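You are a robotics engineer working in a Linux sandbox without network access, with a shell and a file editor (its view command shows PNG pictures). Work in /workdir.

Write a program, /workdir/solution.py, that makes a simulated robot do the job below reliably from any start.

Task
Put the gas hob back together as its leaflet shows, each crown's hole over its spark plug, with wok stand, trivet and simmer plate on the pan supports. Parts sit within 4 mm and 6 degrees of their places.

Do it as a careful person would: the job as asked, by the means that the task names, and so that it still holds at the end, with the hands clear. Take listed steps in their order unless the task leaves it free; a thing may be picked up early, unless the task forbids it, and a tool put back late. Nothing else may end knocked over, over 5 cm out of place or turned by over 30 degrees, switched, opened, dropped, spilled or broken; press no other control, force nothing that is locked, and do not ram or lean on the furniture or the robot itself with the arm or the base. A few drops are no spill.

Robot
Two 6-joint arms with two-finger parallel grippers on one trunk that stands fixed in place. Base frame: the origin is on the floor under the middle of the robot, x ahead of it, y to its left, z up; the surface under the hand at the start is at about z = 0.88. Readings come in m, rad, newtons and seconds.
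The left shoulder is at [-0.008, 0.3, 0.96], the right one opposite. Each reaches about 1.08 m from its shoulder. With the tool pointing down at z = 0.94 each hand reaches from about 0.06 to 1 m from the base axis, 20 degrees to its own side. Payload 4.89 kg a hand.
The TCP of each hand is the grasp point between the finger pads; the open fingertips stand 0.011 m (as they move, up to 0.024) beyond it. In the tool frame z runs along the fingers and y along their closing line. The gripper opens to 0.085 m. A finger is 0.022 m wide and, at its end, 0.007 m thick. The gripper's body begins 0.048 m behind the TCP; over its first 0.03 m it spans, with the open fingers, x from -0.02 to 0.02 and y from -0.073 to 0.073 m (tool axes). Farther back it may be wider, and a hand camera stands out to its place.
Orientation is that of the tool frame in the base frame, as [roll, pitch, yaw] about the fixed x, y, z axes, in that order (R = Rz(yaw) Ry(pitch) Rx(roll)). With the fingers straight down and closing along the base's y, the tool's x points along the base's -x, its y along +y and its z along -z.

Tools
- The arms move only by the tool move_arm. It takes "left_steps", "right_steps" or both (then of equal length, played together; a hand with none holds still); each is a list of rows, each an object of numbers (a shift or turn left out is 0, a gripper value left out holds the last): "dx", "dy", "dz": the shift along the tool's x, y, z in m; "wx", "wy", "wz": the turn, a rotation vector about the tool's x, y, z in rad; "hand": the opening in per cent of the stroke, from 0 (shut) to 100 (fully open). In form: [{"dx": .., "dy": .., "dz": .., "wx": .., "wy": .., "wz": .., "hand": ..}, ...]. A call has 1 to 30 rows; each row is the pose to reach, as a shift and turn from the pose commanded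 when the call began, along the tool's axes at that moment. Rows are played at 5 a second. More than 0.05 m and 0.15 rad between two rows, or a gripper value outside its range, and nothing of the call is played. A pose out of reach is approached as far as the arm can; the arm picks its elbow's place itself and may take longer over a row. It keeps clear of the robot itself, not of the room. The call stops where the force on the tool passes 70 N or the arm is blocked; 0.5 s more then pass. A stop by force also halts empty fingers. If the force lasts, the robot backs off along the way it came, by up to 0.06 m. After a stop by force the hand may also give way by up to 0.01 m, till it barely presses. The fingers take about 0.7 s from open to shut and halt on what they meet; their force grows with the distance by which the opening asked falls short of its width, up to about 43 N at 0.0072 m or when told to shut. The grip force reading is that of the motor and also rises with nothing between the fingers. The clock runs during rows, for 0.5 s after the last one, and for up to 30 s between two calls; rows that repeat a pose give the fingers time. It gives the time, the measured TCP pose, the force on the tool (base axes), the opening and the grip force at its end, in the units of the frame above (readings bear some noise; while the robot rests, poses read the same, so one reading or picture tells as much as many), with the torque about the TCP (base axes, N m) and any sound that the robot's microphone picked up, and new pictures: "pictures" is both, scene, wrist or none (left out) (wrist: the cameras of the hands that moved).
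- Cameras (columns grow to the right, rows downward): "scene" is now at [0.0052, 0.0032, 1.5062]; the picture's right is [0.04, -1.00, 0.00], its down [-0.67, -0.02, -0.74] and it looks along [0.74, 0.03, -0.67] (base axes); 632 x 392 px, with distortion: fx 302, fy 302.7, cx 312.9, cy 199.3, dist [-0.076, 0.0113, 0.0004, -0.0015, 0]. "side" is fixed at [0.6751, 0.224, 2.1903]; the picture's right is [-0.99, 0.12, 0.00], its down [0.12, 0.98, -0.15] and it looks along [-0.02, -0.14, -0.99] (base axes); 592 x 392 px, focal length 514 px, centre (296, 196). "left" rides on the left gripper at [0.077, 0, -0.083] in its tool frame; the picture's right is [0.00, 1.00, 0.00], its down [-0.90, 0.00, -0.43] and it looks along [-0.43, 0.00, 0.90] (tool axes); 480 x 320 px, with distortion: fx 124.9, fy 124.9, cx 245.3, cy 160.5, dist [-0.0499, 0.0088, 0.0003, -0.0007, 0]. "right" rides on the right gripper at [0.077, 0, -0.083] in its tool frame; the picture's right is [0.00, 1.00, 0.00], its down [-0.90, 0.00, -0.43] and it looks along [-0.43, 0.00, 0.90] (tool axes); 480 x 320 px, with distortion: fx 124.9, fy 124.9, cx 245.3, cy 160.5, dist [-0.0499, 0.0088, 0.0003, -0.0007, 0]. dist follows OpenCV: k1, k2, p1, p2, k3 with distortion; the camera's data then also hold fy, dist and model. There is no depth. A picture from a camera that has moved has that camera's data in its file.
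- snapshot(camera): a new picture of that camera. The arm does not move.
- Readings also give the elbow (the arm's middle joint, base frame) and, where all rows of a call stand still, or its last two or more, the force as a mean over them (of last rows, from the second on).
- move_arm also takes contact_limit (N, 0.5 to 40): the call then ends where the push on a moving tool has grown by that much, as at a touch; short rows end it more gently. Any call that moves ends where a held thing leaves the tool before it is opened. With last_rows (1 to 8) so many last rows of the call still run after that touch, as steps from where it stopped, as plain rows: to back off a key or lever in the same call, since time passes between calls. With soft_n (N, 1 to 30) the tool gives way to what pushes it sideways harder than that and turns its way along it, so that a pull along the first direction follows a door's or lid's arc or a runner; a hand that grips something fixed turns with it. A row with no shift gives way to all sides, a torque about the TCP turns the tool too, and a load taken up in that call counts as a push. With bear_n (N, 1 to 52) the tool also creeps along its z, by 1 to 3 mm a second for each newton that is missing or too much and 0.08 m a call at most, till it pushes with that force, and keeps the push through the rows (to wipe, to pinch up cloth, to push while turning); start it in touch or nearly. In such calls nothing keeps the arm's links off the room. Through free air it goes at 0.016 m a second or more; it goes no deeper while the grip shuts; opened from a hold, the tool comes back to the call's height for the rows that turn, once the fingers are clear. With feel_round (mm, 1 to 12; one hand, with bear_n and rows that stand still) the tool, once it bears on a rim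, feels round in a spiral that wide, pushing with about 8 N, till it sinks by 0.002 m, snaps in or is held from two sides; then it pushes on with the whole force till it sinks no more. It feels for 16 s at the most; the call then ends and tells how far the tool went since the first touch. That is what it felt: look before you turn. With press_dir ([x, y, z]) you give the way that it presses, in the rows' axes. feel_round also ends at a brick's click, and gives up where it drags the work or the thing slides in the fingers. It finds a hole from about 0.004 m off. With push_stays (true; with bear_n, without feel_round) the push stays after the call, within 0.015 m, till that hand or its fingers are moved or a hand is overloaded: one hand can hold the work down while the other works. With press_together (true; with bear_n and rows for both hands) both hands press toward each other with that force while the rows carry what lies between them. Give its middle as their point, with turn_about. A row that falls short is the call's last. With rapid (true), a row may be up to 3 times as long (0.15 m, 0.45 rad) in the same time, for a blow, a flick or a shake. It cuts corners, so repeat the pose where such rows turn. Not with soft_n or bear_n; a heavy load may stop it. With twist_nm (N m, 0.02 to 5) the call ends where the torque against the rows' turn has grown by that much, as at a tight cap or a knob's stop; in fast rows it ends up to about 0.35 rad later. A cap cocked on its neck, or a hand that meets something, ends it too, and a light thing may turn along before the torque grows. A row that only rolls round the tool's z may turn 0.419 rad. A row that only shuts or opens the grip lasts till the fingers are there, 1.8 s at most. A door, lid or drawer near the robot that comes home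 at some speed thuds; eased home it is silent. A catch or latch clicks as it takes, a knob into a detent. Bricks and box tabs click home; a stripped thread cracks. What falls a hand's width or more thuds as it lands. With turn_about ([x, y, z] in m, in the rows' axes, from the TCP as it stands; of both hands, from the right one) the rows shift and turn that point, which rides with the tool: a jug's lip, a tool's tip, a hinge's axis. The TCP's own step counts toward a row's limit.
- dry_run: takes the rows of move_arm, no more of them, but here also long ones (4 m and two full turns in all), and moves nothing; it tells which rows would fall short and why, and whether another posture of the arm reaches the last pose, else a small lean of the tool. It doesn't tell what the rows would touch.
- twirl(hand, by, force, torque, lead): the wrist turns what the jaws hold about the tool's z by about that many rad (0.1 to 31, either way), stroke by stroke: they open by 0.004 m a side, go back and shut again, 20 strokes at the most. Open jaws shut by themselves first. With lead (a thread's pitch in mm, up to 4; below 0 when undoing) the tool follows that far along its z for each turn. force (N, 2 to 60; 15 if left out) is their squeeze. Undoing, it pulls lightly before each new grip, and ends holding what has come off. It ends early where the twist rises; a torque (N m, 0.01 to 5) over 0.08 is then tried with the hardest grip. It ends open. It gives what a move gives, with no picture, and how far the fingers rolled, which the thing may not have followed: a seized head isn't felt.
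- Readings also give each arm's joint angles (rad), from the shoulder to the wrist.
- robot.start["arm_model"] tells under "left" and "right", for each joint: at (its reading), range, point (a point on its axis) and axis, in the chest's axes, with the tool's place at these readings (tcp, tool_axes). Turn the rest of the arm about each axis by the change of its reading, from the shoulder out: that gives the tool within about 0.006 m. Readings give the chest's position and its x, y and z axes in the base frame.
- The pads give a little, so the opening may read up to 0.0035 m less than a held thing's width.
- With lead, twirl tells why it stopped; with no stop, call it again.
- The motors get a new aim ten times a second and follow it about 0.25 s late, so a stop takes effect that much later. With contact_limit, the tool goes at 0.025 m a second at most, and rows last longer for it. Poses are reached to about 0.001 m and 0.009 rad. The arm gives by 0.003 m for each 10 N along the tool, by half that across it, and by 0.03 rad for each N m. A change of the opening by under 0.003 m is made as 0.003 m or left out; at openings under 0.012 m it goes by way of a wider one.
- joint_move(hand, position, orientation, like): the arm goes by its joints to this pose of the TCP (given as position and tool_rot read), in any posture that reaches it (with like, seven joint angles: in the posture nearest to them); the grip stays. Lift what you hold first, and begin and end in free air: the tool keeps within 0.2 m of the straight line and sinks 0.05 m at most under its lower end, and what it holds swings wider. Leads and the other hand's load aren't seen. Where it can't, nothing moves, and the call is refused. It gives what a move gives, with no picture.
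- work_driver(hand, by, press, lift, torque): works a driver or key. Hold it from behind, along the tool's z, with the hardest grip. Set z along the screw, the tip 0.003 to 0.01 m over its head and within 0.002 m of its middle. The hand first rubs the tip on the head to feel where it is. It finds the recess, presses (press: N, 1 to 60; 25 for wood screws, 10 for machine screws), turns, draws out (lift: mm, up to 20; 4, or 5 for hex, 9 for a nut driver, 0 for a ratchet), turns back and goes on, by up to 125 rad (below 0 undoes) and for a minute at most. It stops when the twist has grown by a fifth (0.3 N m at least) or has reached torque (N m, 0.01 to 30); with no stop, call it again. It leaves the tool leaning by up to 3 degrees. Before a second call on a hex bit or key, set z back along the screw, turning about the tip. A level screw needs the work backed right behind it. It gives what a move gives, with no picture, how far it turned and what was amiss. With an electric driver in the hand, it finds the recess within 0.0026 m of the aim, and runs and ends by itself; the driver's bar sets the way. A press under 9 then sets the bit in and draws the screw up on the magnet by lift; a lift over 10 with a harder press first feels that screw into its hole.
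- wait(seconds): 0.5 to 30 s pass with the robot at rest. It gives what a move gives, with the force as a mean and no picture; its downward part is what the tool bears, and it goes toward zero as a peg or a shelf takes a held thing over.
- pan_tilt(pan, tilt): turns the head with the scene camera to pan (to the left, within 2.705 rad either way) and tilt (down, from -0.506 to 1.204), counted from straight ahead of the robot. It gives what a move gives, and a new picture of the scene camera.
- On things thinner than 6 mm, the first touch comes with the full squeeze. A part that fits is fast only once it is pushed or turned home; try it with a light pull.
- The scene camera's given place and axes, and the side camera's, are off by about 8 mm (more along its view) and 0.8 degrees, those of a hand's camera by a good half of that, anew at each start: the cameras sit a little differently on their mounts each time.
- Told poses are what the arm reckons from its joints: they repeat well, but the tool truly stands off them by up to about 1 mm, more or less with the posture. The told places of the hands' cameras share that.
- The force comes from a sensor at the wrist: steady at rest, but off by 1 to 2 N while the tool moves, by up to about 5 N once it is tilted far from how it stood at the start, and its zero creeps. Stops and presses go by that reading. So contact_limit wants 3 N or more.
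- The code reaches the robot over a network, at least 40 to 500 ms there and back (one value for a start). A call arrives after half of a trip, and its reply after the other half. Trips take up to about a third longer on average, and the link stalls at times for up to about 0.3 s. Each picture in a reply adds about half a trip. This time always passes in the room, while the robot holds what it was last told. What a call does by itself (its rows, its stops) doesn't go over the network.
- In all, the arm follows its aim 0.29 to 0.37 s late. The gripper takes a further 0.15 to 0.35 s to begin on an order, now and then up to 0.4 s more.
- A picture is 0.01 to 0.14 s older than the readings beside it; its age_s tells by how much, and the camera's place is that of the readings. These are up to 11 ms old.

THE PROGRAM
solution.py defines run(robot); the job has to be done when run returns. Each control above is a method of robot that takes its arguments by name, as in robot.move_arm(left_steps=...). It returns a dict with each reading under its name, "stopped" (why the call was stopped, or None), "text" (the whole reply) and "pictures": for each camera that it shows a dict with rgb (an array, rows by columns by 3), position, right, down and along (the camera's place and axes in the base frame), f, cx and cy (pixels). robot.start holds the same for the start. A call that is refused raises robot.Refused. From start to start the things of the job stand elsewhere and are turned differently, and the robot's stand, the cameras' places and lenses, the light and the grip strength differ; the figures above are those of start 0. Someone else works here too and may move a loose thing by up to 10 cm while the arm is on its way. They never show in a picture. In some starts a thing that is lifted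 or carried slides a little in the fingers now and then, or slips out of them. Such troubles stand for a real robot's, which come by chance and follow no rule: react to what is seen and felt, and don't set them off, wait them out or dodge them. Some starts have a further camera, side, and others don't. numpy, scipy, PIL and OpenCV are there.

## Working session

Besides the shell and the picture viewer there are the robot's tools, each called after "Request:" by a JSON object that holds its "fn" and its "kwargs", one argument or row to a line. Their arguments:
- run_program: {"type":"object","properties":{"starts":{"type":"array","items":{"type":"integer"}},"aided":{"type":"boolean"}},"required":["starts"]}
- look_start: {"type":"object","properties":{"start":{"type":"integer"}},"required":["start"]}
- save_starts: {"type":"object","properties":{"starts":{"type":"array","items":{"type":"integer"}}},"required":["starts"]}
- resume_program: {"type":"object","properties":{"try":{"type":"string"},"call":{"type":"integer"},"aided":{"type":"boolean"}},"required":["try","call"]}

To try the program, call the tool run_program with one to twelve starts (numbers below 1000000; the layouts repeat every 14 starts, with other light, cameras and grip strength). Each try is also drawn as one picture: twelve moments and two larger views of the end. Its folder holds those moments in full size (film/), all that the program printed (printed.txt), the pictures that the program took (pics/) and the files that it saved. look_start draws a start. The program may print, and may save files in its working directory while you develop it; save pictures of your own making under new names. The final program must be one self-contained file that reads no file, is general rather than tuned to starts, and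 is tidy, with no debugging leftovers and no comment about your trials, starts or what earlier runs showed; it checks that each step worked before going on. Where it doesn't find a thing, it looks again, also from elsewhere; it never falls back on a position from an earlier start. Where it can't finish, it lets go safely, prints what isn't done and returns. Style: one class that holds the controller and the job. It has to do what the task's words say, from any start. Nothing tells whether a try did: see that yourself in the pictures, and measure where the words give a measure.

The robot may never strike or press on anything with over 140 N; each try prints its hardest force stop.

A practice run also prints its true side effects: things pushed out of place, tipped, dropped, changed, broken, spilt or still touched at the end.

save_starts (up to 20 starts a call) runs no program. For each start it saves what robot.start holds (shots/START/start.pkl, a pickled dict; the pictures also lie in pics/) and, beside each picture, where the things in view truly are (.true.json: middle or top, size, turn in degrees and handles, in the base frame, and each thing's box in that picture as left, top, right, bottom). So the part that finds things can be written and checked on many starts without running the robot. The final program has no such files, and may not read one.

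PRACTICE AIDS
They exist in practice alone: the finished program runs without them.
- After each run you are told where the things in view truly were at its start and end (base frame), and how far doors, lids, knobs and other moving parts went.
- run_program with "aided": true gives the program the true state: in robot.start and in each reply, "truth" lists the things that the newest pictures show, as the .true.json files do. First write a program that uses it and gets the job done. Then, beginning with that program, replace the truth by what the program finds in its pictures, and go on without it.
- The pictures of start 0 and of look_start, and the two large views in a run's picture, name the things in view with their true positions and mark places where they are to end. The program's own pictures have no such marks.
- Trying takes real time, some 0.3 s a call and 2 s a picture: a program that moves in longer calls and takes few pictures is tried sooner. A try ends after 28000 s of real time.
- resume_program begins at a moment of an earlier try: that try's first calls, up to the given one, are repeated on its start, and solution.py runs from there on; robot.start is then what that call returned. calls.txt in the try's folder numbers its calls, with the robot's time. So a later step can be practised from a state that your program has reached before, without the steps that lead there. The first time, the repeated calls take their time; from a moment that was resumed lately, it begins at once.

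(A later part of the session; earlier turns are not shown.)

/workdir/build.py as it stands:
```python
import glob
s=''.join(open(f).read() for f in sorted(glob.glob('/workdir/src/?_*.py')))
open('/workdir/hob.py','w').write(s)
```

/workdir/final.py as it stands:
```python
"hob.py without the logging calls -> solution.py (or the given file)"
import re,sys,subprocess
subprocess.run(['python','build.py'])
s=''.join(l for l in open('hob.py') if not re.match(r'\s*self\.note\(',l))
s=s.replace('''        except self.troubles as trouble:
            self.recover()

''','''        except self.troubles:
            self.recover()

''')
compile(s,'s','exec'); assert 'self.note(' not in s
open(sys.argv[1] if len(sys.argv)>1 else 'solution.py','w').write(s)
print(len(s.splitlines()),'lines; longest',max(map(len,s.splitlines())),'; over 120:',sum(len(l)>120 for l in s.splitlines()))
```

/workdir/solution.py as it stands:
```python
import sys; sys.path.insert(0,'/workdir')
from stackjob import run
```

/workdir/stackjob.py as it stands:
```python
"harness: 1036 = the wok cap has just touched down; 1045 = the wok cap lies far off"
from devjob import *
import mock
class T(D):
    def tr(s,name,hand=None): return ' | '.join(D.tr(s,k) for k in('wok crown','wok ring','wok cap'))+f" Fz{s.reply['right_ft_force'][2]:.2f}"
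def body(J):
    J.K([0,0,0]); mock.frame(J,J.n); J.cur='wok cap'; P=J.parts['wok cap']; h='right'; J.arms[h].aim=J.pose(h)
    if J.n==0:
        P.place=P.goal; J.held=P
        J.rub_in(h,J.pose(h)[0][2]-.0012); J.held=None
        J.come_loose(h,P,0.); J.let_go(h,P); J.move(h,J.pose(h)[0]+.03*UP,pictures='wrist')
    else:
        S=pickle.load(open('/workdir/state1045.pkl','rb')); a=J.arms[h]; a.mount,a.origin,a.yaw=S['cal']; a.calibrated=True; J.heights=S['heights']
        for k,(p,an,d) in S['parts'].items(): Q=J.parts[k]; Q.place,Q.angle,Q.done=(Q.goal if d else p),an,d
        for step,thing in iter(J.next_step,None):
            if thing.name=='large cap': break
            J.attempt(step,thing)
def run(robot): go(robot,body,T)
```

```bash
cd /workdir && cut -c1-100,140-200 runs/068*/log.txt
```

```text
497 ## CARRY wok cap (-140.0 755.7 0.0) | (-74.4 164.9 24.0) y-88 t0 | (-74.4 164.9 36.0) y-90 t0 | 
497 ## TROUBLE no arm can get at the wok cap | (-74.4 164.9 24.0) y-88 t0 | (-74.4 164.9 36.0) y-90 
501 r recover (-216.0 756.1 139.6) dz0.0 w85.2 F(0 -0 -0) (-74.4 164.9 24.0) y-88 t0 | (-74.4 164.9 t0 Fz-0.20 
502 r recover/slip_off (-216.0 756.1 139.6) dz0.0 w85.2 F(-0 -0 -0) (-74.4 164.9 24.0) y-88 t0 | (-7 2.0) y69 t0 Fz-0.20 
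502 ## real 4.97 3.20 | (-74.4 164.9 24.0) y-88 t0 | (-74.4 164.9 36.0) y-90 t0 | (-140.9 756.0 2.0)
502 ## CARRY wok cap (-140.0 755.7 0.0) | (-74.4 164.9 24.0) y-88 t0 | (-74.4 164.9 36.0) y-90 t0 | 
506 l use/park/travel (-971.6 876.1 419.9) dz-0.1 w85.2 F(-0 -0 -0) (-74.4 164.9 24.0) y-88 t0 | (-7 2.0) y69 t0 Fz-0.40 
509 r measure/look_at/travel (-217.0 755.5 139.4) dz-0.2 w85.2 F(0 -0 -0) (-74.4 164.9 24.0) y-88 t0 756.0 2.0) y69 t0 Fz-0.40 
510 r measure/look_at/travel (-217.1 756.4 51.5) dz-0.5 w85.2 F(-0 -0 0) (-74.4 164.9 24.0) y-88 t0 756.0 2.0) y69 t0 Fz0.10 
514 r approach/travel/rise (-216.7 755.8 139.5) dz0.3 w85.2 F(0 -0 -0) (-74.4 164.9 24.0) y-88 t0 | 6.0 2.0) y69 t0 Fz-0.20 
519 r approach/travel (-138.5 756.6 93.2) dz-0.0 w53.2 F(-0 -0 -0) (-74.4 164.9 24.0) y-88 t0 | (-742.0) y69 t0 Fz-0.40 
521 r approach/travel (-138.5 756.3 45.0) dz0.4 w53.2 F(-0 -0 0) (-74.4 164.9 24.0) y-88 t0 | (-74.40) y69 t0 Fz0.20 
521 ## take right cost 31.67 lean 0.00 seen (-138.5 756.2 0.0) -1.72 to (-75.1 163.3 33.0) 0.00 | (- 36.0) y-90 t0 | (-140.9 756.0 2.0) y69 t0 Fz0.20
522 r take (-138.7 756.5 29.1) dz-0.5 w53.2 F(-0 -0 0) (-74.4 164.9 24.0) y-88 t0 | (-74.4 164.9 36.Fz0.10 
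525 r take/touch (-138.8 756.1 19.7) dz3.9 w53.2 F(1 -0 1) (-74.4 164.9 24.0) y-88 t0 | (-74.4 164.9 t0 Fz0.80 TOUCH
526 r take (-138.0 756.0 21.6) dz0.1 w53.2 F(-0 -0 -0) (-74.4 164.9 24.0) y-88 t0 | (-74.4 164.9 36.Fz-0.30 
528 r take/grip (-138.0 756.0 21.6) dz0.1 w46.4 F(0 -0 -1) (-74.4 164.9 24.0) y-88 t0 | (-74.4 164.9 t0 Fz-0.60 
530 r take (-138.0 756.1 33.1) dz-0.5 w46.4 F(0 -0 -1) (-74.4 164.9 24.0) y-88 t0 | (-74.4 164.9 36. Fz-1.00 
536 r put/travel (-142.8 442.3 33.0) dz-0.5 w46.4 F(0 1 -1) (-74.4 164.9 24.0) y-88 t0 | (-74.4 164.69 t0 Fz-0.60 
542 r put/travel (-76.0 163.2 73.2) dz-1.4 w46.0 F(0 0 -1) (-74.4 164.9 24.0) y-88 t0 | (-74.4 164.9 t0 Fz-0.60 
543 r put (-75.3 163.5 73.2) dz0.6 w46.0 F(0 -0 -1) (-74.4 164.9 24.0) y-88 t0 | (-74.4 164.9 36.0) 0.70 
546 r put/touch (-74.6 163.0 57.2) dz10.6 w46.0 F(0 0 0) (-74.4 164.9 24.0) y-88 t0 | (-74.4 164.9 30 Fz0.20 TOUCH
553 r put/rub_in (-74.5 162.8 56.7) dz1.5 w46.0 F(1 0 3) (-74.4 163.4 24.0) y-88 t0 | (-74.4 163.4 31 Fz2.70 
559 r put/rub_in (-74.8 163.0 55.6) dz0.4 w46.0 F(1 1 -0) (-75.2 162.7 24.0) y-88 t0 | (-75.9 163.4 t2 Fz-0.10 
562 r put/come_loose/grip (-74.8 162.9 55.6) dz0.4 w50.4 F(0 0 -0) (-75.2 162.7 24.0) y-88 t0 | (-755.0) y73 t2 Fz-0.30 
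564 r put/come_loose/slip_off (-74.3 163.0 63.0) dz-0.6 w50.4 F(0 0 -0) (-75.2 162.7 24.0) y-88 t0 |2.7 35.0) y73 t2 Fz-0.50 
565 r put/let_go/grip (-74.3 163.0 62.9) dz-0.7 w50.4 F(0 0 -0) (-75.2 162.7 24.0) y-88 t0 | (-75.2 ) y73 t2 Fz-0.30 
568 r put/let_go/slip_off (-74.6 162.7 88.5) dz0.5 w50.4 F(0 -0 -1) (-75.2 162.7 24.0) y-88 t0 | (-735.0) y73 t2 Fz-0.60 
571 r inspect/look_at/travel (-55.5 237.7 85.0) dz-0.0 w85.2 F(0 -0 0) (-75.2 162.7 24.0) y-88 t0 | .7 35.0) y73 t2 Fz0.20 
571 ## check wok cap 0.33 (0.7 -0.8) -2.86 | (-75.2 162.7 24.0) y-88 t0 | (-75.2 162.7 36.0) y-90 t0
571 ## real 77.71 11.71 | (-75.2 162.7 24.0) y-88 t0 | (-75.2 162.7 36.0) y-90 t0 | (-75.2 162.7 35.
571 ## CARRY wok ring (-75.1 163.3 33.0) | (-75.2 162.7 24.0) y-88 t0 | (-75.2 162.7 36.0) y-90 t0 |
573 r inspect/look_at/travel (-55.2 237.9 96.4) dz-0.1 w85.2 F(0 -0 -0) (-75.2 162.7 24.0) y-88 t0 |2.7 35.0) y73 t2 Fz-0.30 
573 ## check wok ring 0.24 (1.0 0.3) -1.15 | (-75.2 162.7 24.0) y-88 t0 | (-75.2 162.7 36.0) y-90 t0
573 ## real 80.74 12.83 | (-75.2 162.7 24.0) y-88 t0 | (-75.2 162.7 36.0) y-90 t0 | (-75.2 162.7 35.
573 ## real 80.75 12.83 | (-75.2 162.7 24.0) y-88 t0 | (-75.2 162.7 36.0) y-90 t0 | (-75.2 162.7 35.
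```

```bash
cd /workdir && python final.py && python -m py_compile solution.py && diff final_064.py solution.py; grep -n "note(\|open(\|pickle\|truth" solution.py; cp solution.py final_069.py; rm -rf src_069; cp -r src src_069; ls runs | grep -c "start\(1028\|1040\|1044\|1047\|1050\|1051\|1053\|1055\|1059\|1062\)$"
```

```text
1747 lines; longest 120 ; over 120: 0
813,814c813,814
<     def reach(self, hand, p, R):
<         """Joint angles for a pose that the arm can take with ease, coming from above; else None."""
---
>     def reach(self, hand, p, R, z=.12):
>         """Joint angles for a pose that the arm can take with ease, coming from the height z; else None."""
818c818,824
<         return q if q is not None and (p[2] > .12 or self.solve(hand, at(p, .12), R, .1) is not None) else None
---
>         return q if q is not None and (p[2] > z or self.solve(hand, at(p, z), R, .1) is not None) else None
> 
>     def strain(self, hand, p, R):
>         """The cost of reaching for a pose; it is high if the arm gets so far only low over the counter."""
>         if self.reach(hand, p, R, p[2] + .025) is None:
>             return np.inf
>         return .03 * (self.reach(hand, p, R) is None)
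1144c1150
<                 if start >= best.cost or self.reach(hand, *pick) is None:
---
>                 if start >= best.cost:
1145a1152
>                 start += self.strain(hand, *pick)
1199a1207
>         way.unloaded = self.wrench(hand)[0][2]
1257a1266,1267
>         if part.covers == 'wok crown':
>             self.come_loose(hand, part, way.unloaded)
1258a1269,1279
> 
>     def come_loose(self, hand, part, unloaded):
>         """Opens the fingers in the wok burner's narrow gap. If they jam and bear its weight, they try again."""
>         p, R = self.pose(hand)
>         for _ in range(4):
>             self.grip(hand, part.hold.release)
>             self.slip_off(hand, p + .008 * UP, R)
>             if self.wrench(hand)[0][2] > unloaded - 2.3:
>                 break
>             self.touch(hand, p - .001 * UP)
>             self.grip(hand, part.hold.squeeze)
0
```

Request:
{"fn": "run_program", "kwargs": {
  "starts": [1028,1040,1044,1047,1050,1051,1053,1055,1059,1062]
}}

```text
start 1028: the program ran to its end; ended at 1303 s after 461 calls; force stops 0; side effects: none; picture: runs/069_start1028/film.png
truly, at the start (base frame, m): medium burner crown middle [0.918, 0.237, 0.889], turned -117.0 degrees; medium burner cap middle [0.809, 0.038, 0.882], turned -90.0 degrees; wok burner crown middle [0.673, 0.347, 0.891], turned -90.0 degrees; wok centre cap middle [0.613, 0.16, 0.882], turned -90.0 degrees; wok burner ring middle [0.615, 0.072, 0.883], turned -90.0 degrees; large burner crown middle [0.795, 0.193, 0.889], turned -153.0 degrees; large burner cap middle [0.738, 0.087, 0.882], turned -90.0 degrees; small burner crown middle [0.544, 0.208, 0.89], turned 4.0 degrees; small burner cap middle [0.839, 0.098, 0.882], turned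 -90.0 degrees; left pan support middle [1.031, -0.18, 1.077], turned -89.0 degrees; right pan support middle [1.031, -0.461, 1.078], turned -90.0 degrees; wok stand middle [0.377, 0.352, 0.901], turned -83.0 degrees; brass trivet middle [0.451, 0.118, 0.888], turned -91.0 degrees; simmer plate middle [0.376, 0.21, 0.89], turned 150.0 degrees; hood fan switch middle [0.614, -0.226, 1.609], slid to 0.0 (shut 0.0, open 0.028); medium burner knob middle [0.533, -0.29, 0.896], turned to 0.0 degrees (shut 0.0, open 270.0)
truly, at the end (base frame, m): medium burner crown middle [0.856, -0.139, 0.9], turned -28.0 degrees; medium burner cap middle [0.856, -0.139, 0.91], turned -89.0 degrees; wok burner crown middle [0.656, -0.126, 0.904], turned -88.0 degrees; wok centre cap middle [0.656, -0.126, 0.916], turned -90.0 degrees; wok burner ring middle [0.656, -0.126, 0.916], turned -89.0 degrees; large burner crown middle [0.854, -0.453, 0.9], turned -19.0 degrees; large burner cap middle [0.855, -0.451, 0.91], turned -82.0 degrees; small burner crown middle [0.655, -0.452, 0.897], turned -16.0 degrees; small burner cap middle [0.654, -0.452, 0.908], turned -90.0 degrees; left pan support middle [0.756, -0.168, 0.909], turned -90.0 degrees; right pan support middle [0.756, -0.451, 0.907], turned -90.0 degrees; wok stand middle [0.657, -0.121, 0.947], turned -90.0 degrees; brass trivet middle [0.654, -0.452, 0.933], turned -90.0 degrees; simmer plate middle [0.846, -0.442, 0.934], turned -89.0 degrees; large burner knob middle [0.533, -0.47, 0.896], turned to 0.0 degrees (shut 0.0, open 270.0); small burner knob middle [0.533, -0.41, 0.896], turned to 0.0 degrees (shut 0.0, open 270.0)
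truly, parts that move: hood fan switch slides from 0 (shut) to 28 (open) mm: 0 at the start, 0 to 0 on the way, 0 at the end; medium burner knob turns from 0 (shut) to 270 (open) degrees: 0 at the start, 0 to 0 on the way, 0 at the end; large burner knob turns from 0 (shut) to 270 (open) degrees: 0 at the start, 0 to 0 on the way, 0 at the end; small burner knob turns from 0 (shut) to 270 (open) degrees: 0 at the start, 0 to 0 on the way, 0 at the end; wok burner knob turns from 0 (shut) to 270 (open) degrees: 0 at the start, 0 to 0 on the way, 0 at the end; top pan unit pan drawer slides from 0 (shut) to 475 (open) mm: 0 at the start, 0 to 0 on the way, 0 at the end; gas cock turns from 90 (shut) to 0 (open) degrees: 90 at the start, 90 to 90 on the way, 90 at the end; kettle lid turns from 0 (shut) to 82 (open) degrees: -0 at the start, -0 to -0 on the way, -0 at the end
Setback with the medium cap at 614 s: the medium cap is not in the fingers
The hob is back together.

start 1040: the program ran to its end; ended at 1256 s after 450 calls; force stops 0; side effects: none; picture: runs/069_start1040/film.png
truly, at the start (base frame, m): medium burner crown middle [0.887, 0.215, 0.889], turned 175.0 degrees; medium burner cap middle [0.809, 0.038, 0.882], turned -90.0 degrees; wok burner crown middle [0.673, 0.347, 0.891], turned -90.0 degrees; wok centre cap middle [0.557, 0.308, 0.882], turned 149.0 degrees; wok burner ring middle [0.605, 0.082, 0.883], turned -93.0 degrees; large burner crown middle [0.795, 0.193, 0.889], turned -153.0 degrees; large burner cap middle [0.738, 0.087, 0.882], turned -90.0 degrees; small burner crown middle [0.544, 0.223, 0.89], turned 8.0 degrees; small burner cap middle [0.839, 0.098, 0.882], turned -90.0 degrees; left pan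 support middle [1.031, -0.18, 1.077], turned -89.0 degrees; right pan support middle [1.031, -0.461, 1.078], turned -90.0 degrees; wok stand middle [0.407, 0.341, 0.901], turned -84.0 degrees; brass trivet middle [0.453, 0.117, 0.888], turned -77.0 degrees; simmer plate middle [0.359, 0.192, 0.89], turned 132.0 degrees; medium burner knob middle [0.533, -0.29, 0.896], turned to 0.0 degrees (shut 0.0, open 270.0); wok burner knob middle [0.533, -0.35, 0.896], turned to 0.0 degrees (shut 0.0, open 270.0)
truly, at the end (base frame, m): medium burner crown middle [0.856, -0.139, 0.9], turned -28.0 degrees; medium burner cap middle [0.856, -0.139, 0.91], turned -90.0 degrees; wok burner crown middle [0.655, -0.126, 0.904], turned -87.0 degrees; wok centre cap middle [0.656, -0.126, 0.915], turned 149.0 degrees; wok burner ring middle [0.655, -0.126, 0.916], turned -93.0 degrees; large burner crown middle [0.854, -0.453, 0.9], turned -19.0 degrees; large burner cap middle [0.854, -0.451, 0.91], turned -80.0 degrees; small burner crown middle [0.654, -0.452, 0.897], turned -15.0 degrees; small burner cap middle [0.653, -0.453, 0.908], turned -90.0 degrees; left pan support middle [0.756, -0.169, 0.909], turned -90.0 degrees; right pan support middle [0.756, -0.452, 0.907], turned -90.0 degrees; wok stand middle [0.657, -0.121, 0.947], turned -91.0 degrees; brass trivet middle [0.654, -0.452, 0.933], turned -90.0 degrees; simmer plate middle [0.846, -0.443, 0.934], turned -89.0 degrees; large burner knob middle [0.533, -0.47, 0.896], turned to 0.0 degrees (shut 0.0, open 270.0); small burner knob middle [0.533, -0.41, 0.896], turned to 0.0 degrees (shut 0.0, open 270.0)
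truly, parts that move: medium burner knob turns from 0 (shut) to 270 (open) degrees: 0 at the start, 0 to 0 on the way, 0 at the end; wok burner knob turns from 0 (shut) to 270 (open) degrees: 0 at the start, 0 to 0 on the way, 0 at the end; large burner knob turns from 0 (shut) to 270 (open) degrees: 0 at the start, 0 to 0 on the way, 0 at the end; small burner knob turns from 0 (shut) to 270 (open) degrees: 0 at the start, 0 to 0 on the way, 0 at the end; top pan unit pan drawer slides from 0 (shut) to 475 (open) mm: 0 at the start, 0 to 0 on the way, 0 at the end; gas cock turns from 90 (shut) to 0 (open) degrees: 90 at the start, 90 to 90 on the way, 90 at the end; kettle lid turns from 0 (shut) to 82 (open) degrees: -0 at the start, -0 to -0 on the way, -0 at the end
The hob is back together.

start 1044: the program ran to its end; ended at 1429 s after 469 calls; force stops 0; side effects: none; picture: runs/069_start1044/film.png
truly, at the start (base frame, m): medium burner crown middle [0.921, 0.173, 0.889], turned 114.0 degrees; medium burner cap middle [0.809, -0.062, 0.882], turned -90.0 degrees; wok burner crown middle [0.673, 0.247, 0.891], turned -90.0 degrees; wok centre cap middle [0.541, 0.272, 0.882], turned -73.0 degrees; wok burner ring middle [0.608, -0.02, 0.883], turned -92.0 degrees; large burner crown middle [0.808, 0.095, 0.889], turned -162.0 degrees; large burner cap middle [0.738, -0.013, 0.882], turned -90.0 degrees; small burner crown middle [0.531, 0.151, 0.89], turned 0.0 degrees; small burner cap middle [0.839, -0.002, 0.882], turned -90.0 degrees; left pan support middle [1.031, -0.28, 1.077], turned -89.0 degrees; right pan support middle [1.031, -0.561, 1.078], turned -90.0 degrees; wok stand middle [0.406, 0.244, 0.901], turned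 -92.0 degrees; brass trivet middle [0.44, 0.002, 0.888], turned -91.0 degrees; simmer plate middle [0.369, 0.091, 0.89], turned 134.0 degrees; medium burner knob middle [0.533, -0.39, 0.896], turned to 0.0 degrees (shut 0.0, open 270.0); soap bar middle [0.66, 0.143, 0.893], turned -36.0 degrees
truly, at the end (base frame, m): medium burner crown middle [0.856, -0.239, 0.9], turned -28.0 degrees; medium burner cap middle [0.857, -0.239, 0.91], turned -90.0 degrees; wok burner crown middle [0.655, -0.227, 0.904], turned -88.0 degrees; wok centre cap middle [0.656, -0.227, 0.915], turned -71.0 degrees; wok burner ring middle [0.655, -0.227, 0.916], turned -93.0 degrees; large burner crown middle [0.853, -0.553, 0.9], turned -20.0 degrees; large burner cap middle [0.855, -0.55, 0.911], turned -92.0 degrees; small burner crown middle [0.655, -0.552, 0.897], turned -15.0 degrees; small burner cap middle [0.654, -0.552, 0.908], turned -89.0 degrees; left pan support middle [0.755, -0.268, 0.909], turned -90.0 degrees; right pan support middle [0.756, -0.552, 0.907], turned -90.0 degrees; wok stand middle [0.658, -0.221, 0.947], turned -91.0 degrees; brass trivet middle [0.656, -0.553, 0.933], turned -91.0 degrees; simmer plate middle [0.846, -0.543, 0.934], turned -89.0 degrees; large burner knob middle [0.533, -0.57, 0.896], turned to 0.0 degrees (shut 0.0, open 270.0); small burner knob middle [0.533, -0.51, 0.896], turned to 0.0 degrees (shut 0.0, open 270.0)
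truly, parts that move: medium burner knob turns from 0 (shut) to 270 (open) degrees: 0 at the start, 0 to 0 on the way, 0 at the end; large burner knob turns from 0 (shut) to 270 (open) degrees: 0 at the start, 0 to 0 on the way, 0 at the end; small burner knob turns from 0 (shut) to 270 (open) degrees: 0 at the start, 0 to 0 on the way, 0 at the end; wok burner knob turns from 0 (shut) to 270 (open) degrees: 0 at the start, 0 to 0 on the way, 0 at the end; top pan unit pan drawer slides from 0 (shut) to 475 (open) mm: 0 at the start, 0 to 0 on the way, 0 at the end; gas cock turns from 90 (shut) to 0 (open) degrees: 90 at the start, 90 to 90 on the way, 90 at the end; kettle lid turns from 0 (shut) to 82 (open) degrees: -0 at the start, -0 to -0 on the way, -0 at the end
Setback with the wok ring at 493 s: the wok ring is not in the fingers
Setback with the wok cap at 650 s: the wok cap is not in the fingers
Setback with the wok cap at 700 s: the wok cap is not in the fingers
Setback with the wok cap at 746 s: no way leads the right arm there
The hob is back together.

start 1047: the program ran to its end; ended at 1463 s after 502 calls; force stops 0; side effects: none; picture: runs/069_start1047/film.png
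truly, at the start (base frame, m): medium burner crown middle [0.911, 0.251, 0.889], turned -14.0 degrees; medium burner cap middle [0.809, 0.088, 0.882], turned -90.0 degrees; wok burner crown middle [0.664, 0.414, 0.891], turned -92.0 degrees; wok centre cap middle [0.541, 0.36, 0.882], turned -41.0 degrees; wok burner ring middle [0.587, 0.13, 0.883], turned -100.0 degrees; large burner crown middle [0.795, 0.243, 0.889], turned -153.0 degrees; large burner cap middle [0.738, 0.137, 0.882], turned -90.0 degrees; small burner crown middle [0.531, 0.285, 0.89], turned -3.0 degrees; small burner cap middle [0.839, 0.148, 0.882], turned -90.0 degrees; left pan support middle [1.031, -0.13, 1.077], turned -89.0 degrees; right pan support middle [1.031, -0.411, 1.078], turned -90.0 degrees; wok stand middle [0.41, 0.42, 0.901], turned -90.0 degrees; brass trivet middle [0.422, 0.19, 0.888], turned -55.0 degrees; simmer plate middle [0.358, 0.292, 0.89], turned 142.0 degrees; medium burner knob middle [0.533, -0.24, 0.896], turned to 0.0 degrees (shut 0.0, open 270.0); wok burner knob middle [0.533, -0.3, 0.896], turned to 0.0 degrees (shut 0.0, open 270.0)
truly, at the end (base frame, m): medium burner crown middle [0.857, -0.09, 0.9], turned -28.0 degrees; medium burner cap middle [0.809, 0.088, 0.882], turned -90.0 degrees; wok burner crown middle [0.655, -0.078, 0.904], turned 154.0 degrees; wok centre cap middle [0.639, -0.072, 0.92], turned -25.0 degrees; wok burner ring middle [0.655, -0.078, 0.916], turned -99.0 degrees; large burner crown middle [0.853, -0.402, 0.9], turned -21.0 degrees; large burner cap middle [0.738, 0.137, 0.882], turned -90.0 degrees; small burner crown middle [0.655, -0.402, 0.897], turned -16.0 degrees; small burner cap middle [0.839, 0.148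, 0.882], turned -90.0 degrees; left pan support middle [1.031, -0.13, 1.077], turned -89.0 degrees; right pan support middle [1.031, -0.411, 1.078], turned -90.0 degrees; wok stand middle [0.41, 0.42, 0.901], turned -90.0 degrees; brass trivet middle [0.422, 0.19, 0.888], turned -55.0 degrees; simmer plate middle [0.358, 0.292, 0.89], turned 142.0 degrees; large burner knob middle [0.533, -0.42, 0.896], turned to 0.0 degrees (shut 0.0, open 270.0); hob leaflet middle [0.511, 0.643, 1.014], turned -7.0 degrees
truly, parts that move: medium burner knob turns from 0 (shut) to 270 (open) degrees: 0 at the start, 0 to 0 on the way, 0 at the end; wok burner knob turns from 0 (shut) to 270 (open) degrees: 0 at the start, 0 to 0 on the way, 0 at the end; large burner knob turns from 0 (shut) to 270 (open) degrees: 0 at the start, 0 to 0 on the way, 0 at the end; small burner knob turns from 0 (shut) to 270 (open) degrees: 0 at the start, 0 to 0 on the way, 0 at the end; top pan unit pan drawer slides from 0 (shut) to 475 (open) mm: 0 at the start, 0 to 0 on the way, 0 at the end
Setback with the wok crown at 111 s: the wok crown is not in the fingers
Setback with the wok crown at 524 s: the wok crown is not in the fingers
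Setback with the wok crown at 571 s: something is in the way of the fingers
Setback with the wok crown at 590 s: something is in the way of the fingers
Setback with the wok crown at 608 s: something is in the way of the fingers
Setback with the wok crown at 625 s: something is in the way of the fingers
Setback with the wok cap at 738 s: the wok cap is not in the fingers
Setback with the wok cap at 772 s: the wok cap is not in the fingers
Setback with the wok cap at 803 s: the wok cap is not in the fingers
Setback with the wok cap at 997 s: the wok cap is not in the fingers
Setback with the wok cap at 1058 s: the wok cap is not in the fingers
Setback with the wok cap at 1137 s: no arm can get at the wok cap
Setback with the wok cap at 1156 s: no arm can get at the wok cap
Setback with the wok cap at 1187 s: the wok cap is not in the fingers
Setback with the wok cap at 1262 s: the wok cap is not in the fingers
Setback with the wok cap at 1286 s: no way leads the left arm there
Setback with the wok cap at 1364 s: no arm can get at the wok cap
Giving up: no arm can get at the wok cap
Not in place: large cap, medium cap, small cap, wok cap, trivet, simmer plate, wok stand, left pan support, right pan support

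start 1050: the program ran to its end; ended at 1094 s after 398 calls; force stops 0; side effects: none; picture: runs/069_start1050/film.png
truly, at the start (base frame, m): medium burner crown middle [0.909, 0.172, 0.889], turned 86.0 degrees; medium burner cap middle [0.809, -0.062, 0.882], turned -90.0 degrees; wok burner crown middle [0.665, 0.255, 0.891], turned -98.0 degrees; wok centre cap middle [0.613, 0.06, 0.882], turned -90.0 degrees; wok burner ring middle [0.615, -0.028, 0.883], turned -90.0 degrees; large burner crown middle [0.795, 0.093, 0.889], turned -153.0 degrees; large burner cap middle [0.738, -0.013, 0.882], turned -90.0 degrees; small burner crown middle [0.536, 0.148, 0.89], turned -10.0 degrees; small burner cap middle [0.839, -0.002, 0.882], turned -90.0 degrees; left pan support middle [1.031, -0.28, 1.077], turned -89.0 degrees; right pan support middle [1.031, -0.561, 1.078], turned -90.0 degrees; wok stand middle [0.4, 0.252, 0.901], turned -77.0 degrees; brass trivet middle [0.454, 0.015, 0.888], turned -93.0 degrees; simmer plate middle [0.364, 0.103, 0.89], turned 133.0 degrees; medium burner knob middle [0.533, -0.39, 0.896], turned to 0.0 degrees (shut 0.0, open 270.0); wok burner knob middle [0.533, -0.45, 0.896], turned to 0.0 degrees (shut 0.0, open 270.0)
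truly, at the end (base frame, m): medium burner crown middle [0.856, -0.24, 0.9], turned -28.0 degrees; medium burner cap middle [0.856, -0.239, 0.91], turned -90.0 degrees; wok burner crown middle [0.656, -0.227, 0.904], turned -86.0 degrees; wok centre cap middle [0.655, -0.227, 0.915], turned -90.0 degrees; wok burner ring middle [0.656, -0.227, 0.916], turned -90.0 degrees; large burner crown middle [0.853, -0.553, 0.9], turned -20.0 degrees; large burner cap middle [0.853, -0.553, 0.91], turned -90.0 degrees; small burner crown middle [0.653, -0.553, 0.897], turned -16.0 degrees; small burner cap middle [0.652, -0.553, 0.908], turned -90.0 degrees; left pan support middle [0.755, -0.269, 0.909], turned -91.0 degrees; right pan support middle [0.755, -0.552, 0.907], turned -90.0 degrees; wok stand middle [0.657, -0.221, 0.947], turned -90.0 degrees; brass trivet middle [0.653, -0.553, 0.933], turned -90.0 degrees; simmer plate middle [0.845, -0.544, 0.934], turned -89.0 degrees; large burner knob middle [0.533, -0.57, 0.896], turned to 0.0 degrees (shut 0.0, open 270.0); small burner knob middle [0.533, -0.51, 0.896], turned to 0.0 degrees (shut 0.0, open 270.0)
truly, parts that move: medium burner knob turns from 0 (shut) to 270 (open) degrees: 0 at the start, 0 to 0 on the way, 0 at the end; wok burner knob turns from 0 (shut) to 270 (open) degrees: 0 at the start, 0 to 0 on the way, 0 at the end; large burner knob turns from 0 (shut) to 270 (open) degrees: 0 at the start, 0 to 0 on the way, 0 at the end; small burner knob turns from 0 (shut) to 270 (open) degrees: 0 at the start, 0 to 0 on the way, 0 at the end; top pan unit pan drawer slides from 0 (shut) to 475 (open) mm: 0 at the start, 0 to 0 on the way, 0 at the end; gas cock turns from 90 (shut) to 0 (open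) degrees: 90 at the start, 90 to 90 on the way, 90 at the end; kettle lid turns from 0 (shut) to 82 (open) degrees: -0 at the start, -0 to -0 on the way, -0 at the end
The hob is back together.

start 1051: the program ran to its end; ended at 1117 s after 414 calls; force stops 0; side effects: none; picture: runs/069_start1051/film.png
truly, at the start (base frame, m): medium burner crown middle [0.914, 0.178, 0.889], turned 154.0 degrees; medium burner cap middle [0.809, -0.012, 0.882], turned -90.0 degrees; wok burner crown middle [0.673, 0.297, 0.891], turned -90.0 degrees; wok centre cap middle [0.518, 0.272, 0.882], turned 19.0 degrees; wok burner ring middle [0.589, 0.048, 0.883], turned 83.0 degrees; large burner crown middle [0.795, 0.143, 0.889], turned -153.0 degrees; large burner cap middle [0.738, 0.037, 0.882], turned -90.0 degrees; small burner crown middle [0.559, 0.171, 0.89], turned -27.0 degrees; small burner cap middle [0.839, 0.048, 0.882], turned -90.0 degrees; left pan support middle [1.031, -0.23, 1.077], turned -89.0 degrees; right pan support middle [1.031, -0.511, 1.078], turned -90.0 degrees; wok stand middle [0.352, 0.308, 0.901], turned -84.0 degrees; brass trivet middle [0.44, 0.048, 0.888], turned -90.0 degrees; simmer plate middle [0.359, 0.129, 0.89], turned 142.0 degrees; hood fan switch middle [0.614, -0.276, 1.609], slid to 0.0 (shut 0.0, open 0.028)
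truly, at the end (base frame, m): medium burner crown middle [0.856, -0.191, 0.9], turned -27.0 degrees; medium burner cap middle [0.856, -0.19, 0.91], turned -89.0 degrees; wok burner crown middle [0.655, -0.176, 0.904], turned -88.0 degrees; wok centre cap middle [0.655, -0.176, 0.915], turned 19.0 degrees; wok burner ring middle [0.655, -0.176, 0.916], turned 82.0 degrees; large burner crown middle [0.854, -0.503, 0.9], turned -19.0 degrees; large burner cap middle [0.854, -0.501, 0.91], turned -92.0 degrees; small burner crown middle [0.653, -0.501, 0.897], turned -16.0 degrees; small burner cap middle [0.653, -0.502, 0.908], turned -90.0 degrees; left pan support middle [0.756, -0.219, 0.909], turned -91.0 degrees; right pan support middle [0.754, -0.502, 0.907], turned -90.0 degrees; wok stand middle [0.657, -0.171, 0.947], turned -90.0 degrees; brass trivet middle [0.654, -0.503, 0.933], turned -91.0 degrees; simmer plate middle [0.846, -0.493, 0.934], turned -89.0 degrees; large burner knob middle [0.533, -0.52, 0.896], turned to 0.0 degrees (shut 0.0, open 270.0); small burner knob middle [0.533, -0.46, 0.896], turned to 0.0 degrees (shut 0.0, open 270.0)
truly, parts that move: hood fan switch slides from 0 (shut) to 28 (open) mm: 0 at the start, 0 to 0 on the way, 0 at the end; large burner knob turns from 0 (shut) to 270 (open) degrees: 0 at the start, 0 to 0 on the way, 0 at the end; small burner knob turns from 0 (shut) to 270 (open) degrees: 0 at the start, 0 to 0 on the way, 0 at the end; medium burner knob turns from 0 (shut) to 270 (open) degrees: 0 at the start, 0 to 0 on the way, 0 at the end; wok burner knob turns from 0 (shut) to 270 (open) degrees: 0 at the start, 0 to 0 on the way, 0 at the end; top pan unit pan drawer slides from 0 (shut) to 475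 (open) mm: 0 at the start, 0 to 0 on the way, 0 at the end; gas cock turns from 90 (shut) to 0 (open) degrees: 90 at the start, 90 to 90 on the way, 90 at the end; kettle lid turns from 0 (shut) to 82 (open) degrees: -0 at the start, -0 to -0 on the way, -0 at the end
Setback with the large cap at 600 s: the large cap is not in the fingers
The hob is back together.

start 1053: the program ran to its end; ended at 1248 s after 461 calls; force stops 0; side effects: none; picture: runs/069_start1053/film.png
truly, at the start (base frame, m): medium burner crown middle [0.918, 0.2, 0.889], turned -25.0 degrees; medium burner cap middle [0.809, 0.038, 0.882], turned -90.0 degrees; wok burner crown middle [0.577, 0.379, 0.891], turned -72.0 degrees; wok centre cap middle [0.574, 0.165, 0.882], turned -90.0 degrees; wok burner ring middle [0.577, 0.077, 0.883], turned -90.0 degrees; large burner crown middle [0.795, 0.193, 0.889], turned -153.0 degrees; large burner cap middle [0.722, 0.067, 0.882], turned -90.0 degrees; small burner crown middle [0.552, 0.238, 0.89], turned 2.0 degrees; small burner cap middle [0.839, 0.098, 0.882], turned -90.0 degrees; left pan support middle [1.031, -0.18, 1.077], turned -89.0 degrees; right pan support middle [1.031, -0.461, 1.078], turned -90.0 degrees; wok stand middle [0.361, 0.353, 0.901], turned -81.0 degrees; brass trivet middle [0.436, 0.096, 0.888], turned -91.0 degrees; simmer plate middle [0.351, 0.171, 0.89], turned 131.0 degrees; soap bar middle [0.66, 0.243, 0.893], turned -36.0 degrees; steel wool scourer middle [0.786, 0.282, 0.896]
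truly, at the end (base frame, m): medium burner crown middle [0.856, -0.139, 0.9], turned -28.0 degrees; medium burner cap middle [0.856, -0.139, 0.91], turned -90.0 degrees; wok burner crown middle [0.656, -0.126, 0.904], turned -88.0 degrees; wok centre cap middle [0.655, -0.126, 0.916], turned -90.0 degrees; wok burner ring middle [0.655, -0.127, 0.916], turned -88.0 degrees; large burner crown middle [0.853, -0.453, 0.9], turned -20.0 degrees; large burner cap middle [0.854, -0.452, 0.91], turned -89.0 degrees; small burner crown middle [0.654, -0.453, 0.897], turned -16.0 degrees; small burner cap middle [0.654, -0.452, 0.908], turned -90.0 degrees; left pan support middle [0.755, -0.169, 0.909], turned -91.0 degrees; right pan support middle [0.756, -0.452, 0.907], turned -90.0 degrees; wok stand middle [0.657, -0.121, 0.947], turned -91.0 degrees; brass trivet middle [0.655, -0.453, 0.933], turned -90.0 degrees; simmer plate middle [0.846, -0.443, 0.934], turned -90.0 degrees; large burner knob middle [0.533, -0.47, 0.896], turned to 0.0 degrees (shut 0.0, open 270.0); small burner knob middle [0.533, -0.41, 0.896], turned to 0.0 degrees (shut 0.0, open 270.0)
truly, parts that move: large burner knob turns from 0 (shut) to 270 (open) degrees: 0 at the start, 0 to 0 on the way, 0 at the end; small burner knob turns from 0 (shut) to 270 (open) degrees: 0 at the start, 0 to 0 on the way, 0 at the end; medium burner knob turns from 0 (shut) to 270 (open) degrees: 0 at the start, 0 to 0 on the way, 0 at the end; wok burner knob turns from 0 (shut) to 270 (open) degrees: 0 at the start, 0 to 0 on the way, 0 at the end; top pan unit pan drawer slides from 0 (shut) to 475 (open) mm: 0 at the start, 0 to 0 on the way, 0 at the end; gas cock turns from 90 (shut) to 0 (open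) degrees: 90 at the start, 90 to 90 on the way, 90 at the end; kettle switch turns from 0 (shut) to 14 (open) degrees: 0 at the start, 0 to 0 on the way, 0 at the end
Setback with the simmer plate at 1062 s: the simmer plate is not in the fingers
The hob is back together.

start 1055: the program ran to its end; ended at 1272 s after 436 calls; force stops 0; side effects: none; picture: runs/069_start1055/film.png
truly, at the start (base frame, m): medium burner crown middle [0.918, 0.26, 0.889], turned 97.0 degrees; medium burner cap middle [0.809, 0.088, 0.882], turned -90.0 degrees; wok burner crown middle [0.651, 0.408, 0.891], turned -82.0 degrees; wok centre cap middle [0.613, 0.21, 0.882], turned -90.0 degrees; wok burner ring middle [0.615, 0.122, 0.883], turned -90.0 degrees; large burner crown middle [0.795, 0.243, 0.889], turned -153.0 degrees; large burner cap middle [0.738, 0.137, 0.882], turned -90.0 degrees; small burner crown middle [0.545, 0.292, 0.89], turned -4.0 degrees; small burner cap middle [0.839, 0.148, 0.882], turned -90.0 degrees; left pan support middle [1.031, -0.13, 1.077], turned -89.0 degrees; right pan support middle [1.031, -0.411, 1.078], turned -90.0 degrees; wok stand middle [0.477, 0.415, 0.901], turned -88.0 degrees; brass trivet middle [0.46, 0.176, 0.888], turned -78.0 degrees; simmer plate middle [0.367, 0.281, 0.89], turned 146.0 degrees; hood fan switch middle [0.614, -0.176, 1.609], slid to 0.0 (shut 0.0, open 0.028); hood light switch middle [0.614, -0.276, 1.609], slid to 0.0 (shut 0.0, open 0.028)
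truly, at the end (base frame, m): medium burner crown middle [0.857, -0.089, 0.9], turned -28.0 degrees; medium burner cap middle [0.857, -0.089, 0.91], turned -90.0 degrees; wok burner crown middle [0.656, -0.078, 0.904], turned -86.0 degrees; wok centre cap middle [0.656, -0.078, 0.915], turned -90.0 degrees; wok burner ring middle [0.655, -0.078, 0.916], turned -88.0 degrees; large burner crown middle [0.853, -0.403, 0.9], turned -20.0 degrees; large burner cap middle [0.855, -0.402, 0.91], turned -97.0 degrees; small burner crown middle [0.655, -0.403, 0.897], turned -16.0 degrees; small burner cap middle [0.654, -0.403, 0.908], turned -91.0 degrees; left pan support middle [0.756, -0.118, 0.909], turned -90.0 degrees; right pan support middle [0.755, -0.402, 0.907], turned -90.0 degrees; wok stand middle [0.657, -0.07, 0.947], turned -90.0 degrees; brass trivet middle [0.655, -0.403, 0.933], turned -90.0 degrees; simmer plate middle [0.847, -0.393, 0.934], turned -89.0 degrees; large burner knob middle [0.533, -0.42, 0.896], turned to 0.0 degrees (shut 0.0, open 270.0); small burner knob middle [0.533, -0.36, 0.896], turned to 0.0 degrees (shut 0.0, open 270.0)
truly, parts that move: hood fan switch slides from 0 (shut) to 28 (open) mm: 0 at the start, 0 to 0 on the way, 0 at the end; hood light switch slides from 0 (shut) to 28 (open) mm: 0 at the start, 0 to 0 on the way, 0 at the end; large burner knob turns from 0 (shut) to 270 (open) degrees: 0 at the start, 0 to 0 on the way, 0 at the end; small burner knob turns from 0 (shut) to 270 (open) degrees: 0 at the start, 0 to 0 on the way, 0 at the end; medium burner knob turns from 0 (shut) to 270 (open) degrees: 0 at the start, 0 to 0 on the way, 0 at the end; wok burner knob turns from 0 (shut) to 270 (open) degrees: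 0 at the start, 0 to 0 on the way, 0 at the end; top pan unit pan drawer slides from 0 (shut) to 475 (open) mm: 0 at the start, 0 to 0 on the way, 0 at the end; gas cock turns from 90 (shut) to 0 (open) degrees: 90 at the start, 90 to 90 on the way, 90 at the end
The hob is back together.

start 1059: the program ran to its end; ended at 351 s after 116 calls; force stops 0; side effects: none; picture: runs/069_start1059/film.png
truly, at the start (base frame, m): medium burner crown middle [0.898, -0.476, 0.889], turned 47.0 degrees; medium burner cap middle [0.705, -0.51, 0.882], turned -135.0 degrees; wok burner crown middle [0.849, -0.167, 0.891], turned -136.0 degrees; wok centre cap middle [0.764, -0.09, 0.882], turned 25.0 degrees; wok burner ring middle [0.592, -0.348, 0.883], turned -135.0 degrees; large burner crown middle [0.809, -0.392, 0.889], turned 158.0 degrees; large burner cap middle [0.689, -0.425, 0.882], turned -135.0 degrees; small burner crown middle [0.658, -0.219, 0.89], turned -43.0 degrees; small burner cap middle [0.769, -0.488, 0.882], turned -135.0 degrees; left pan support middle [0.709, -0.821, 1.077], turned -134.0 degrees; right pan support middle [0.51, -1.019, 1.078], turned -135.0 degrees; wok stand middle [0.622, 0.031, 0.901], turned -136.0 degrees; brass trivet middle [0.518, -0.21, 0.888], turned -139.0 degrees; simmer plate middle [0.519, -0.093, 0.89], turned 108.0 degrees; medium burner knob middle [0.278, -0.547, 0.896], turned to 0.0 degrees (shut 0.0, open 270.0); wok burner knob middle [0.236, -0.589, 0.896], turned to 0.0 degrees (shut 0.0, open 270.0)
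truly, at the end (base frame, m): medium burner crown middle [0.92, -0.529, 0.889], turned 44.0 degrees; medium burner cap middle [0.705, -0.51, 0.882], turned -135.0 degrees; wok burner crown middle [0.481, -0.518, 0.904], turned -133.0 degrees; wok centre cap middle [0.764, -0.09, 0.882], turned 25.0 degrees; wok burner ring middle [0.592, -0.348, 0.883], turned -135.0 degrees; large burner crown middle [0.391, -0.888, 0.9], turned -67.0 degrees; large burner cap middle [0.689, -0.425, 0.882], turned -135.0 degrees; small burner crown middle [0.249, -0.747, 0.897], turned -61.0 degrees; small burner cap middle [0.769, -0.488, 0.882], turned -135.0 degrees; left pan support middle [0.709, -0.821, 1.077], turned -134.0 degrees; right pan support middle [0.51, -1.019, 1.078], turned -135.0 degrees; wok stand middle [0.622, 0.031, 0.901], turned -136.0 degrees; brass trivet middle [0.518, -0.21, 0.888], turned -139.0 degrees; simmer plate middle [0.519, -0.093, 0.89], turned 108.0 degrees; wire sieve middle [1.105, -0.489, 1.073], turned -154.0 degrees; beech spoon middle [0.849, -0.607, 1.015], turned 167.0 degrees
truly, parts that move: medium burner knob turns from 0 (shut) to 270 (open) degrees: 0 at the start, 0 to 0 on the way, 0 at the end; wok burner knob turns from 0 (shut) to 270 (open) degrees: 0 at the start, 0 to 0 on the way, 0 at the end; large burner knob turns from 0 (shut) to 270 (open) degrees: 0 at the start, 0 to 0 on the way, 0 at the end; small burner knob turns from 0 (shut) to 270 (open) degrees: 0 at the start, 0 to 0 on the way, 0 at the end; top pan unit pan drawer slides from 0 (shut) to 475 (open) mm: 0 at the start, 0 to 0 on the way, 0 at the end
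Setback with the medium crown at 116 s: something is in the way of the fingers
Setback with the medium crown at 302 s: no arm can get at the medium crown
Setback with the medium crown at 306 s: no arm can get at the medium crown
Setback with the medium crown at 311 s: no arm can get at the medium crown
Setback with the medium crown at 315 s: no arm can get at the medium crown
Setback with the medium crown at 319 s: no arm can get at the medium crown
Setback with the medium crown at 322 s: no arm can get at the medium crown
Setback with the medium crown at 327 s: no arm can get at the medium crown
Setback with the medium crown at 331 s: no arm can get at the medium crown
Setback with the medium crown at 335 s: no arm can get at the medium crown
Setback with the medium crown at 339 s: no arm can get at the medium crown
Giving up: no arm can get at the medium crown
Not in place: wok ring, large cap, medium cap, small cap, wok cap, medium crown, trivet, simmer plate, wok stand, left pan support, right pan support

start 1062: the program ran to its end; ended at 1026 s after 374 calls; force stops 0; side effects: none; picture: runs/069_start1062/film.png
truly, at the start (base frame, m): medium burner crown middle [0.921, -0.469, 0.889], turned -113.0 degrees; medium burner cap middle [0.705, -0.51, 0.882], turned -135.0 degrees; wok burner crown middle [0.827, -0.195, 0.891], turned -135.0 degrees; wok centre cap middle [0.744, -0.087, 0.882], turned 145.0 degrees; wok burner ring middle [0.592, -0.348, 0.883], turned -135.0 degrees; large burner crown middle [0.805, -0.39, 0.889], turned 162.0 degrees; large burner cap middle [0.689, -0.425, 0.882], turned -135.0 degrees; small burner crown middle [0.671, -0.176, 0.89], turned -30.0 degrees; small burner cap middle [0.769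, -0.488, 0.882], turned -135.0 degrees; left pan support middle [0.709, -0.821, 1.077], turned -134.0 degrees; right pan support middle [0.51, -1.019, 1.078], turned -135.0 degrees; wok stand middle [0.638, 0.007, 0.901], turned -132.0 degrees; brass trivet middle [0.528, -0.208, 0.888], turned -129.0 degrees; simmer plate middle [0.511, -0.095, 0.89], turned 87.0 degrees; hood fan switch middle [0.38, -0.558, 1.609], slid to 0.0 (shut 0.0, open 0.028); hood light switch middle [0.31, -0.629, 1.609], slid to 0.0 (shut 0.0, open 0.028)
truly, at the end (base frame, m): medium burner crown middle [0.613, -0.67, 0.9], turned -73.0 degrees; medium burner cap middle [0.613, -0.67, 0.91], turned -135.0 degrees; wok burner crown middle [0.48, -0.518, 0.904], turned -133.0 degrees; wok centre cap middle [0.48, -0.518, 0.916], turned 145.0 degrees; wok burner ring middle [0.481, -0.518, 0.917], turned -135.0 degrees; large burner crown middle [0.39, -0.889, 0.9], turned -64.0 degrees; large burner cap middle [0.39, -0.889, 0.91], turned -134.0 degrees; small burner crown middle [0.248, -0.747, 0.897], turned -60.0 degrees; small burner cap middle [0.248, -0.747, 0.908], turned -135.0 degrees; left pan support middle [0.521, -0.619, 0.909], turned -136.0 degrees; right pan support middle [0.319, -0.819, 0.907], turned -135.0 degrees; wok stand middle [0.485, -0.515, 0.947], turned -136.0 degrees; brass trivet middle [0.248, -0.748, 0.933], turned -136.0 degrees; simmer plate middle [0.391, -0.877, 0.934], turned -134.0 degrees; medium burner knob middle [0.278, -0.547, 0.896], turned to 0.0 degrees (shut 0.0, open 270.0); wok burner knob middle [0.236, -0.589, 0.896], turned to 0.0 degrees (shut 0.0, open 270.0)
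truly, parts that move: hood fan switch slides from 0 (shut) to 28 (open) mm: 0 at the start, 0 to 0 on the way, 0 at the end; hood light switch slides from 0 (shut) to 28 (open) mm: 0 at the start, 0 to 0 on the way, 0 at the end; medium burner knob turns from 0 (shut) to 270 (open) degrees: 0 at the start, 0 to 0 on the way, 0 at the end; wok burner knob turns from 0 (shut) to 270 (open) degrees: 0 at the start, 0 to 0 on the way, 0 at the end; top pan unit pan drawer slides from 0 (shut) to 475 (open) mm: 0 at the start, 0 to 0 on the way, 0 at the end; large burner knob turns from 0 (shut) to 270 (open) degrees: 0 at the start, 0 to 0 on the way, 0 at the end; small burner knob turns from 0 (shut) to 270 (open) degrees: 0 at the start, 0 to 0 on the way, 0 at the end; gas cock turns from 90 (shut) to 0 (open) degrees: 90 at the start, 90 to 90 on the way, 90 at the end
Setback with the small crown at 103 s: the small crown has been moved
The hob is back together.
```

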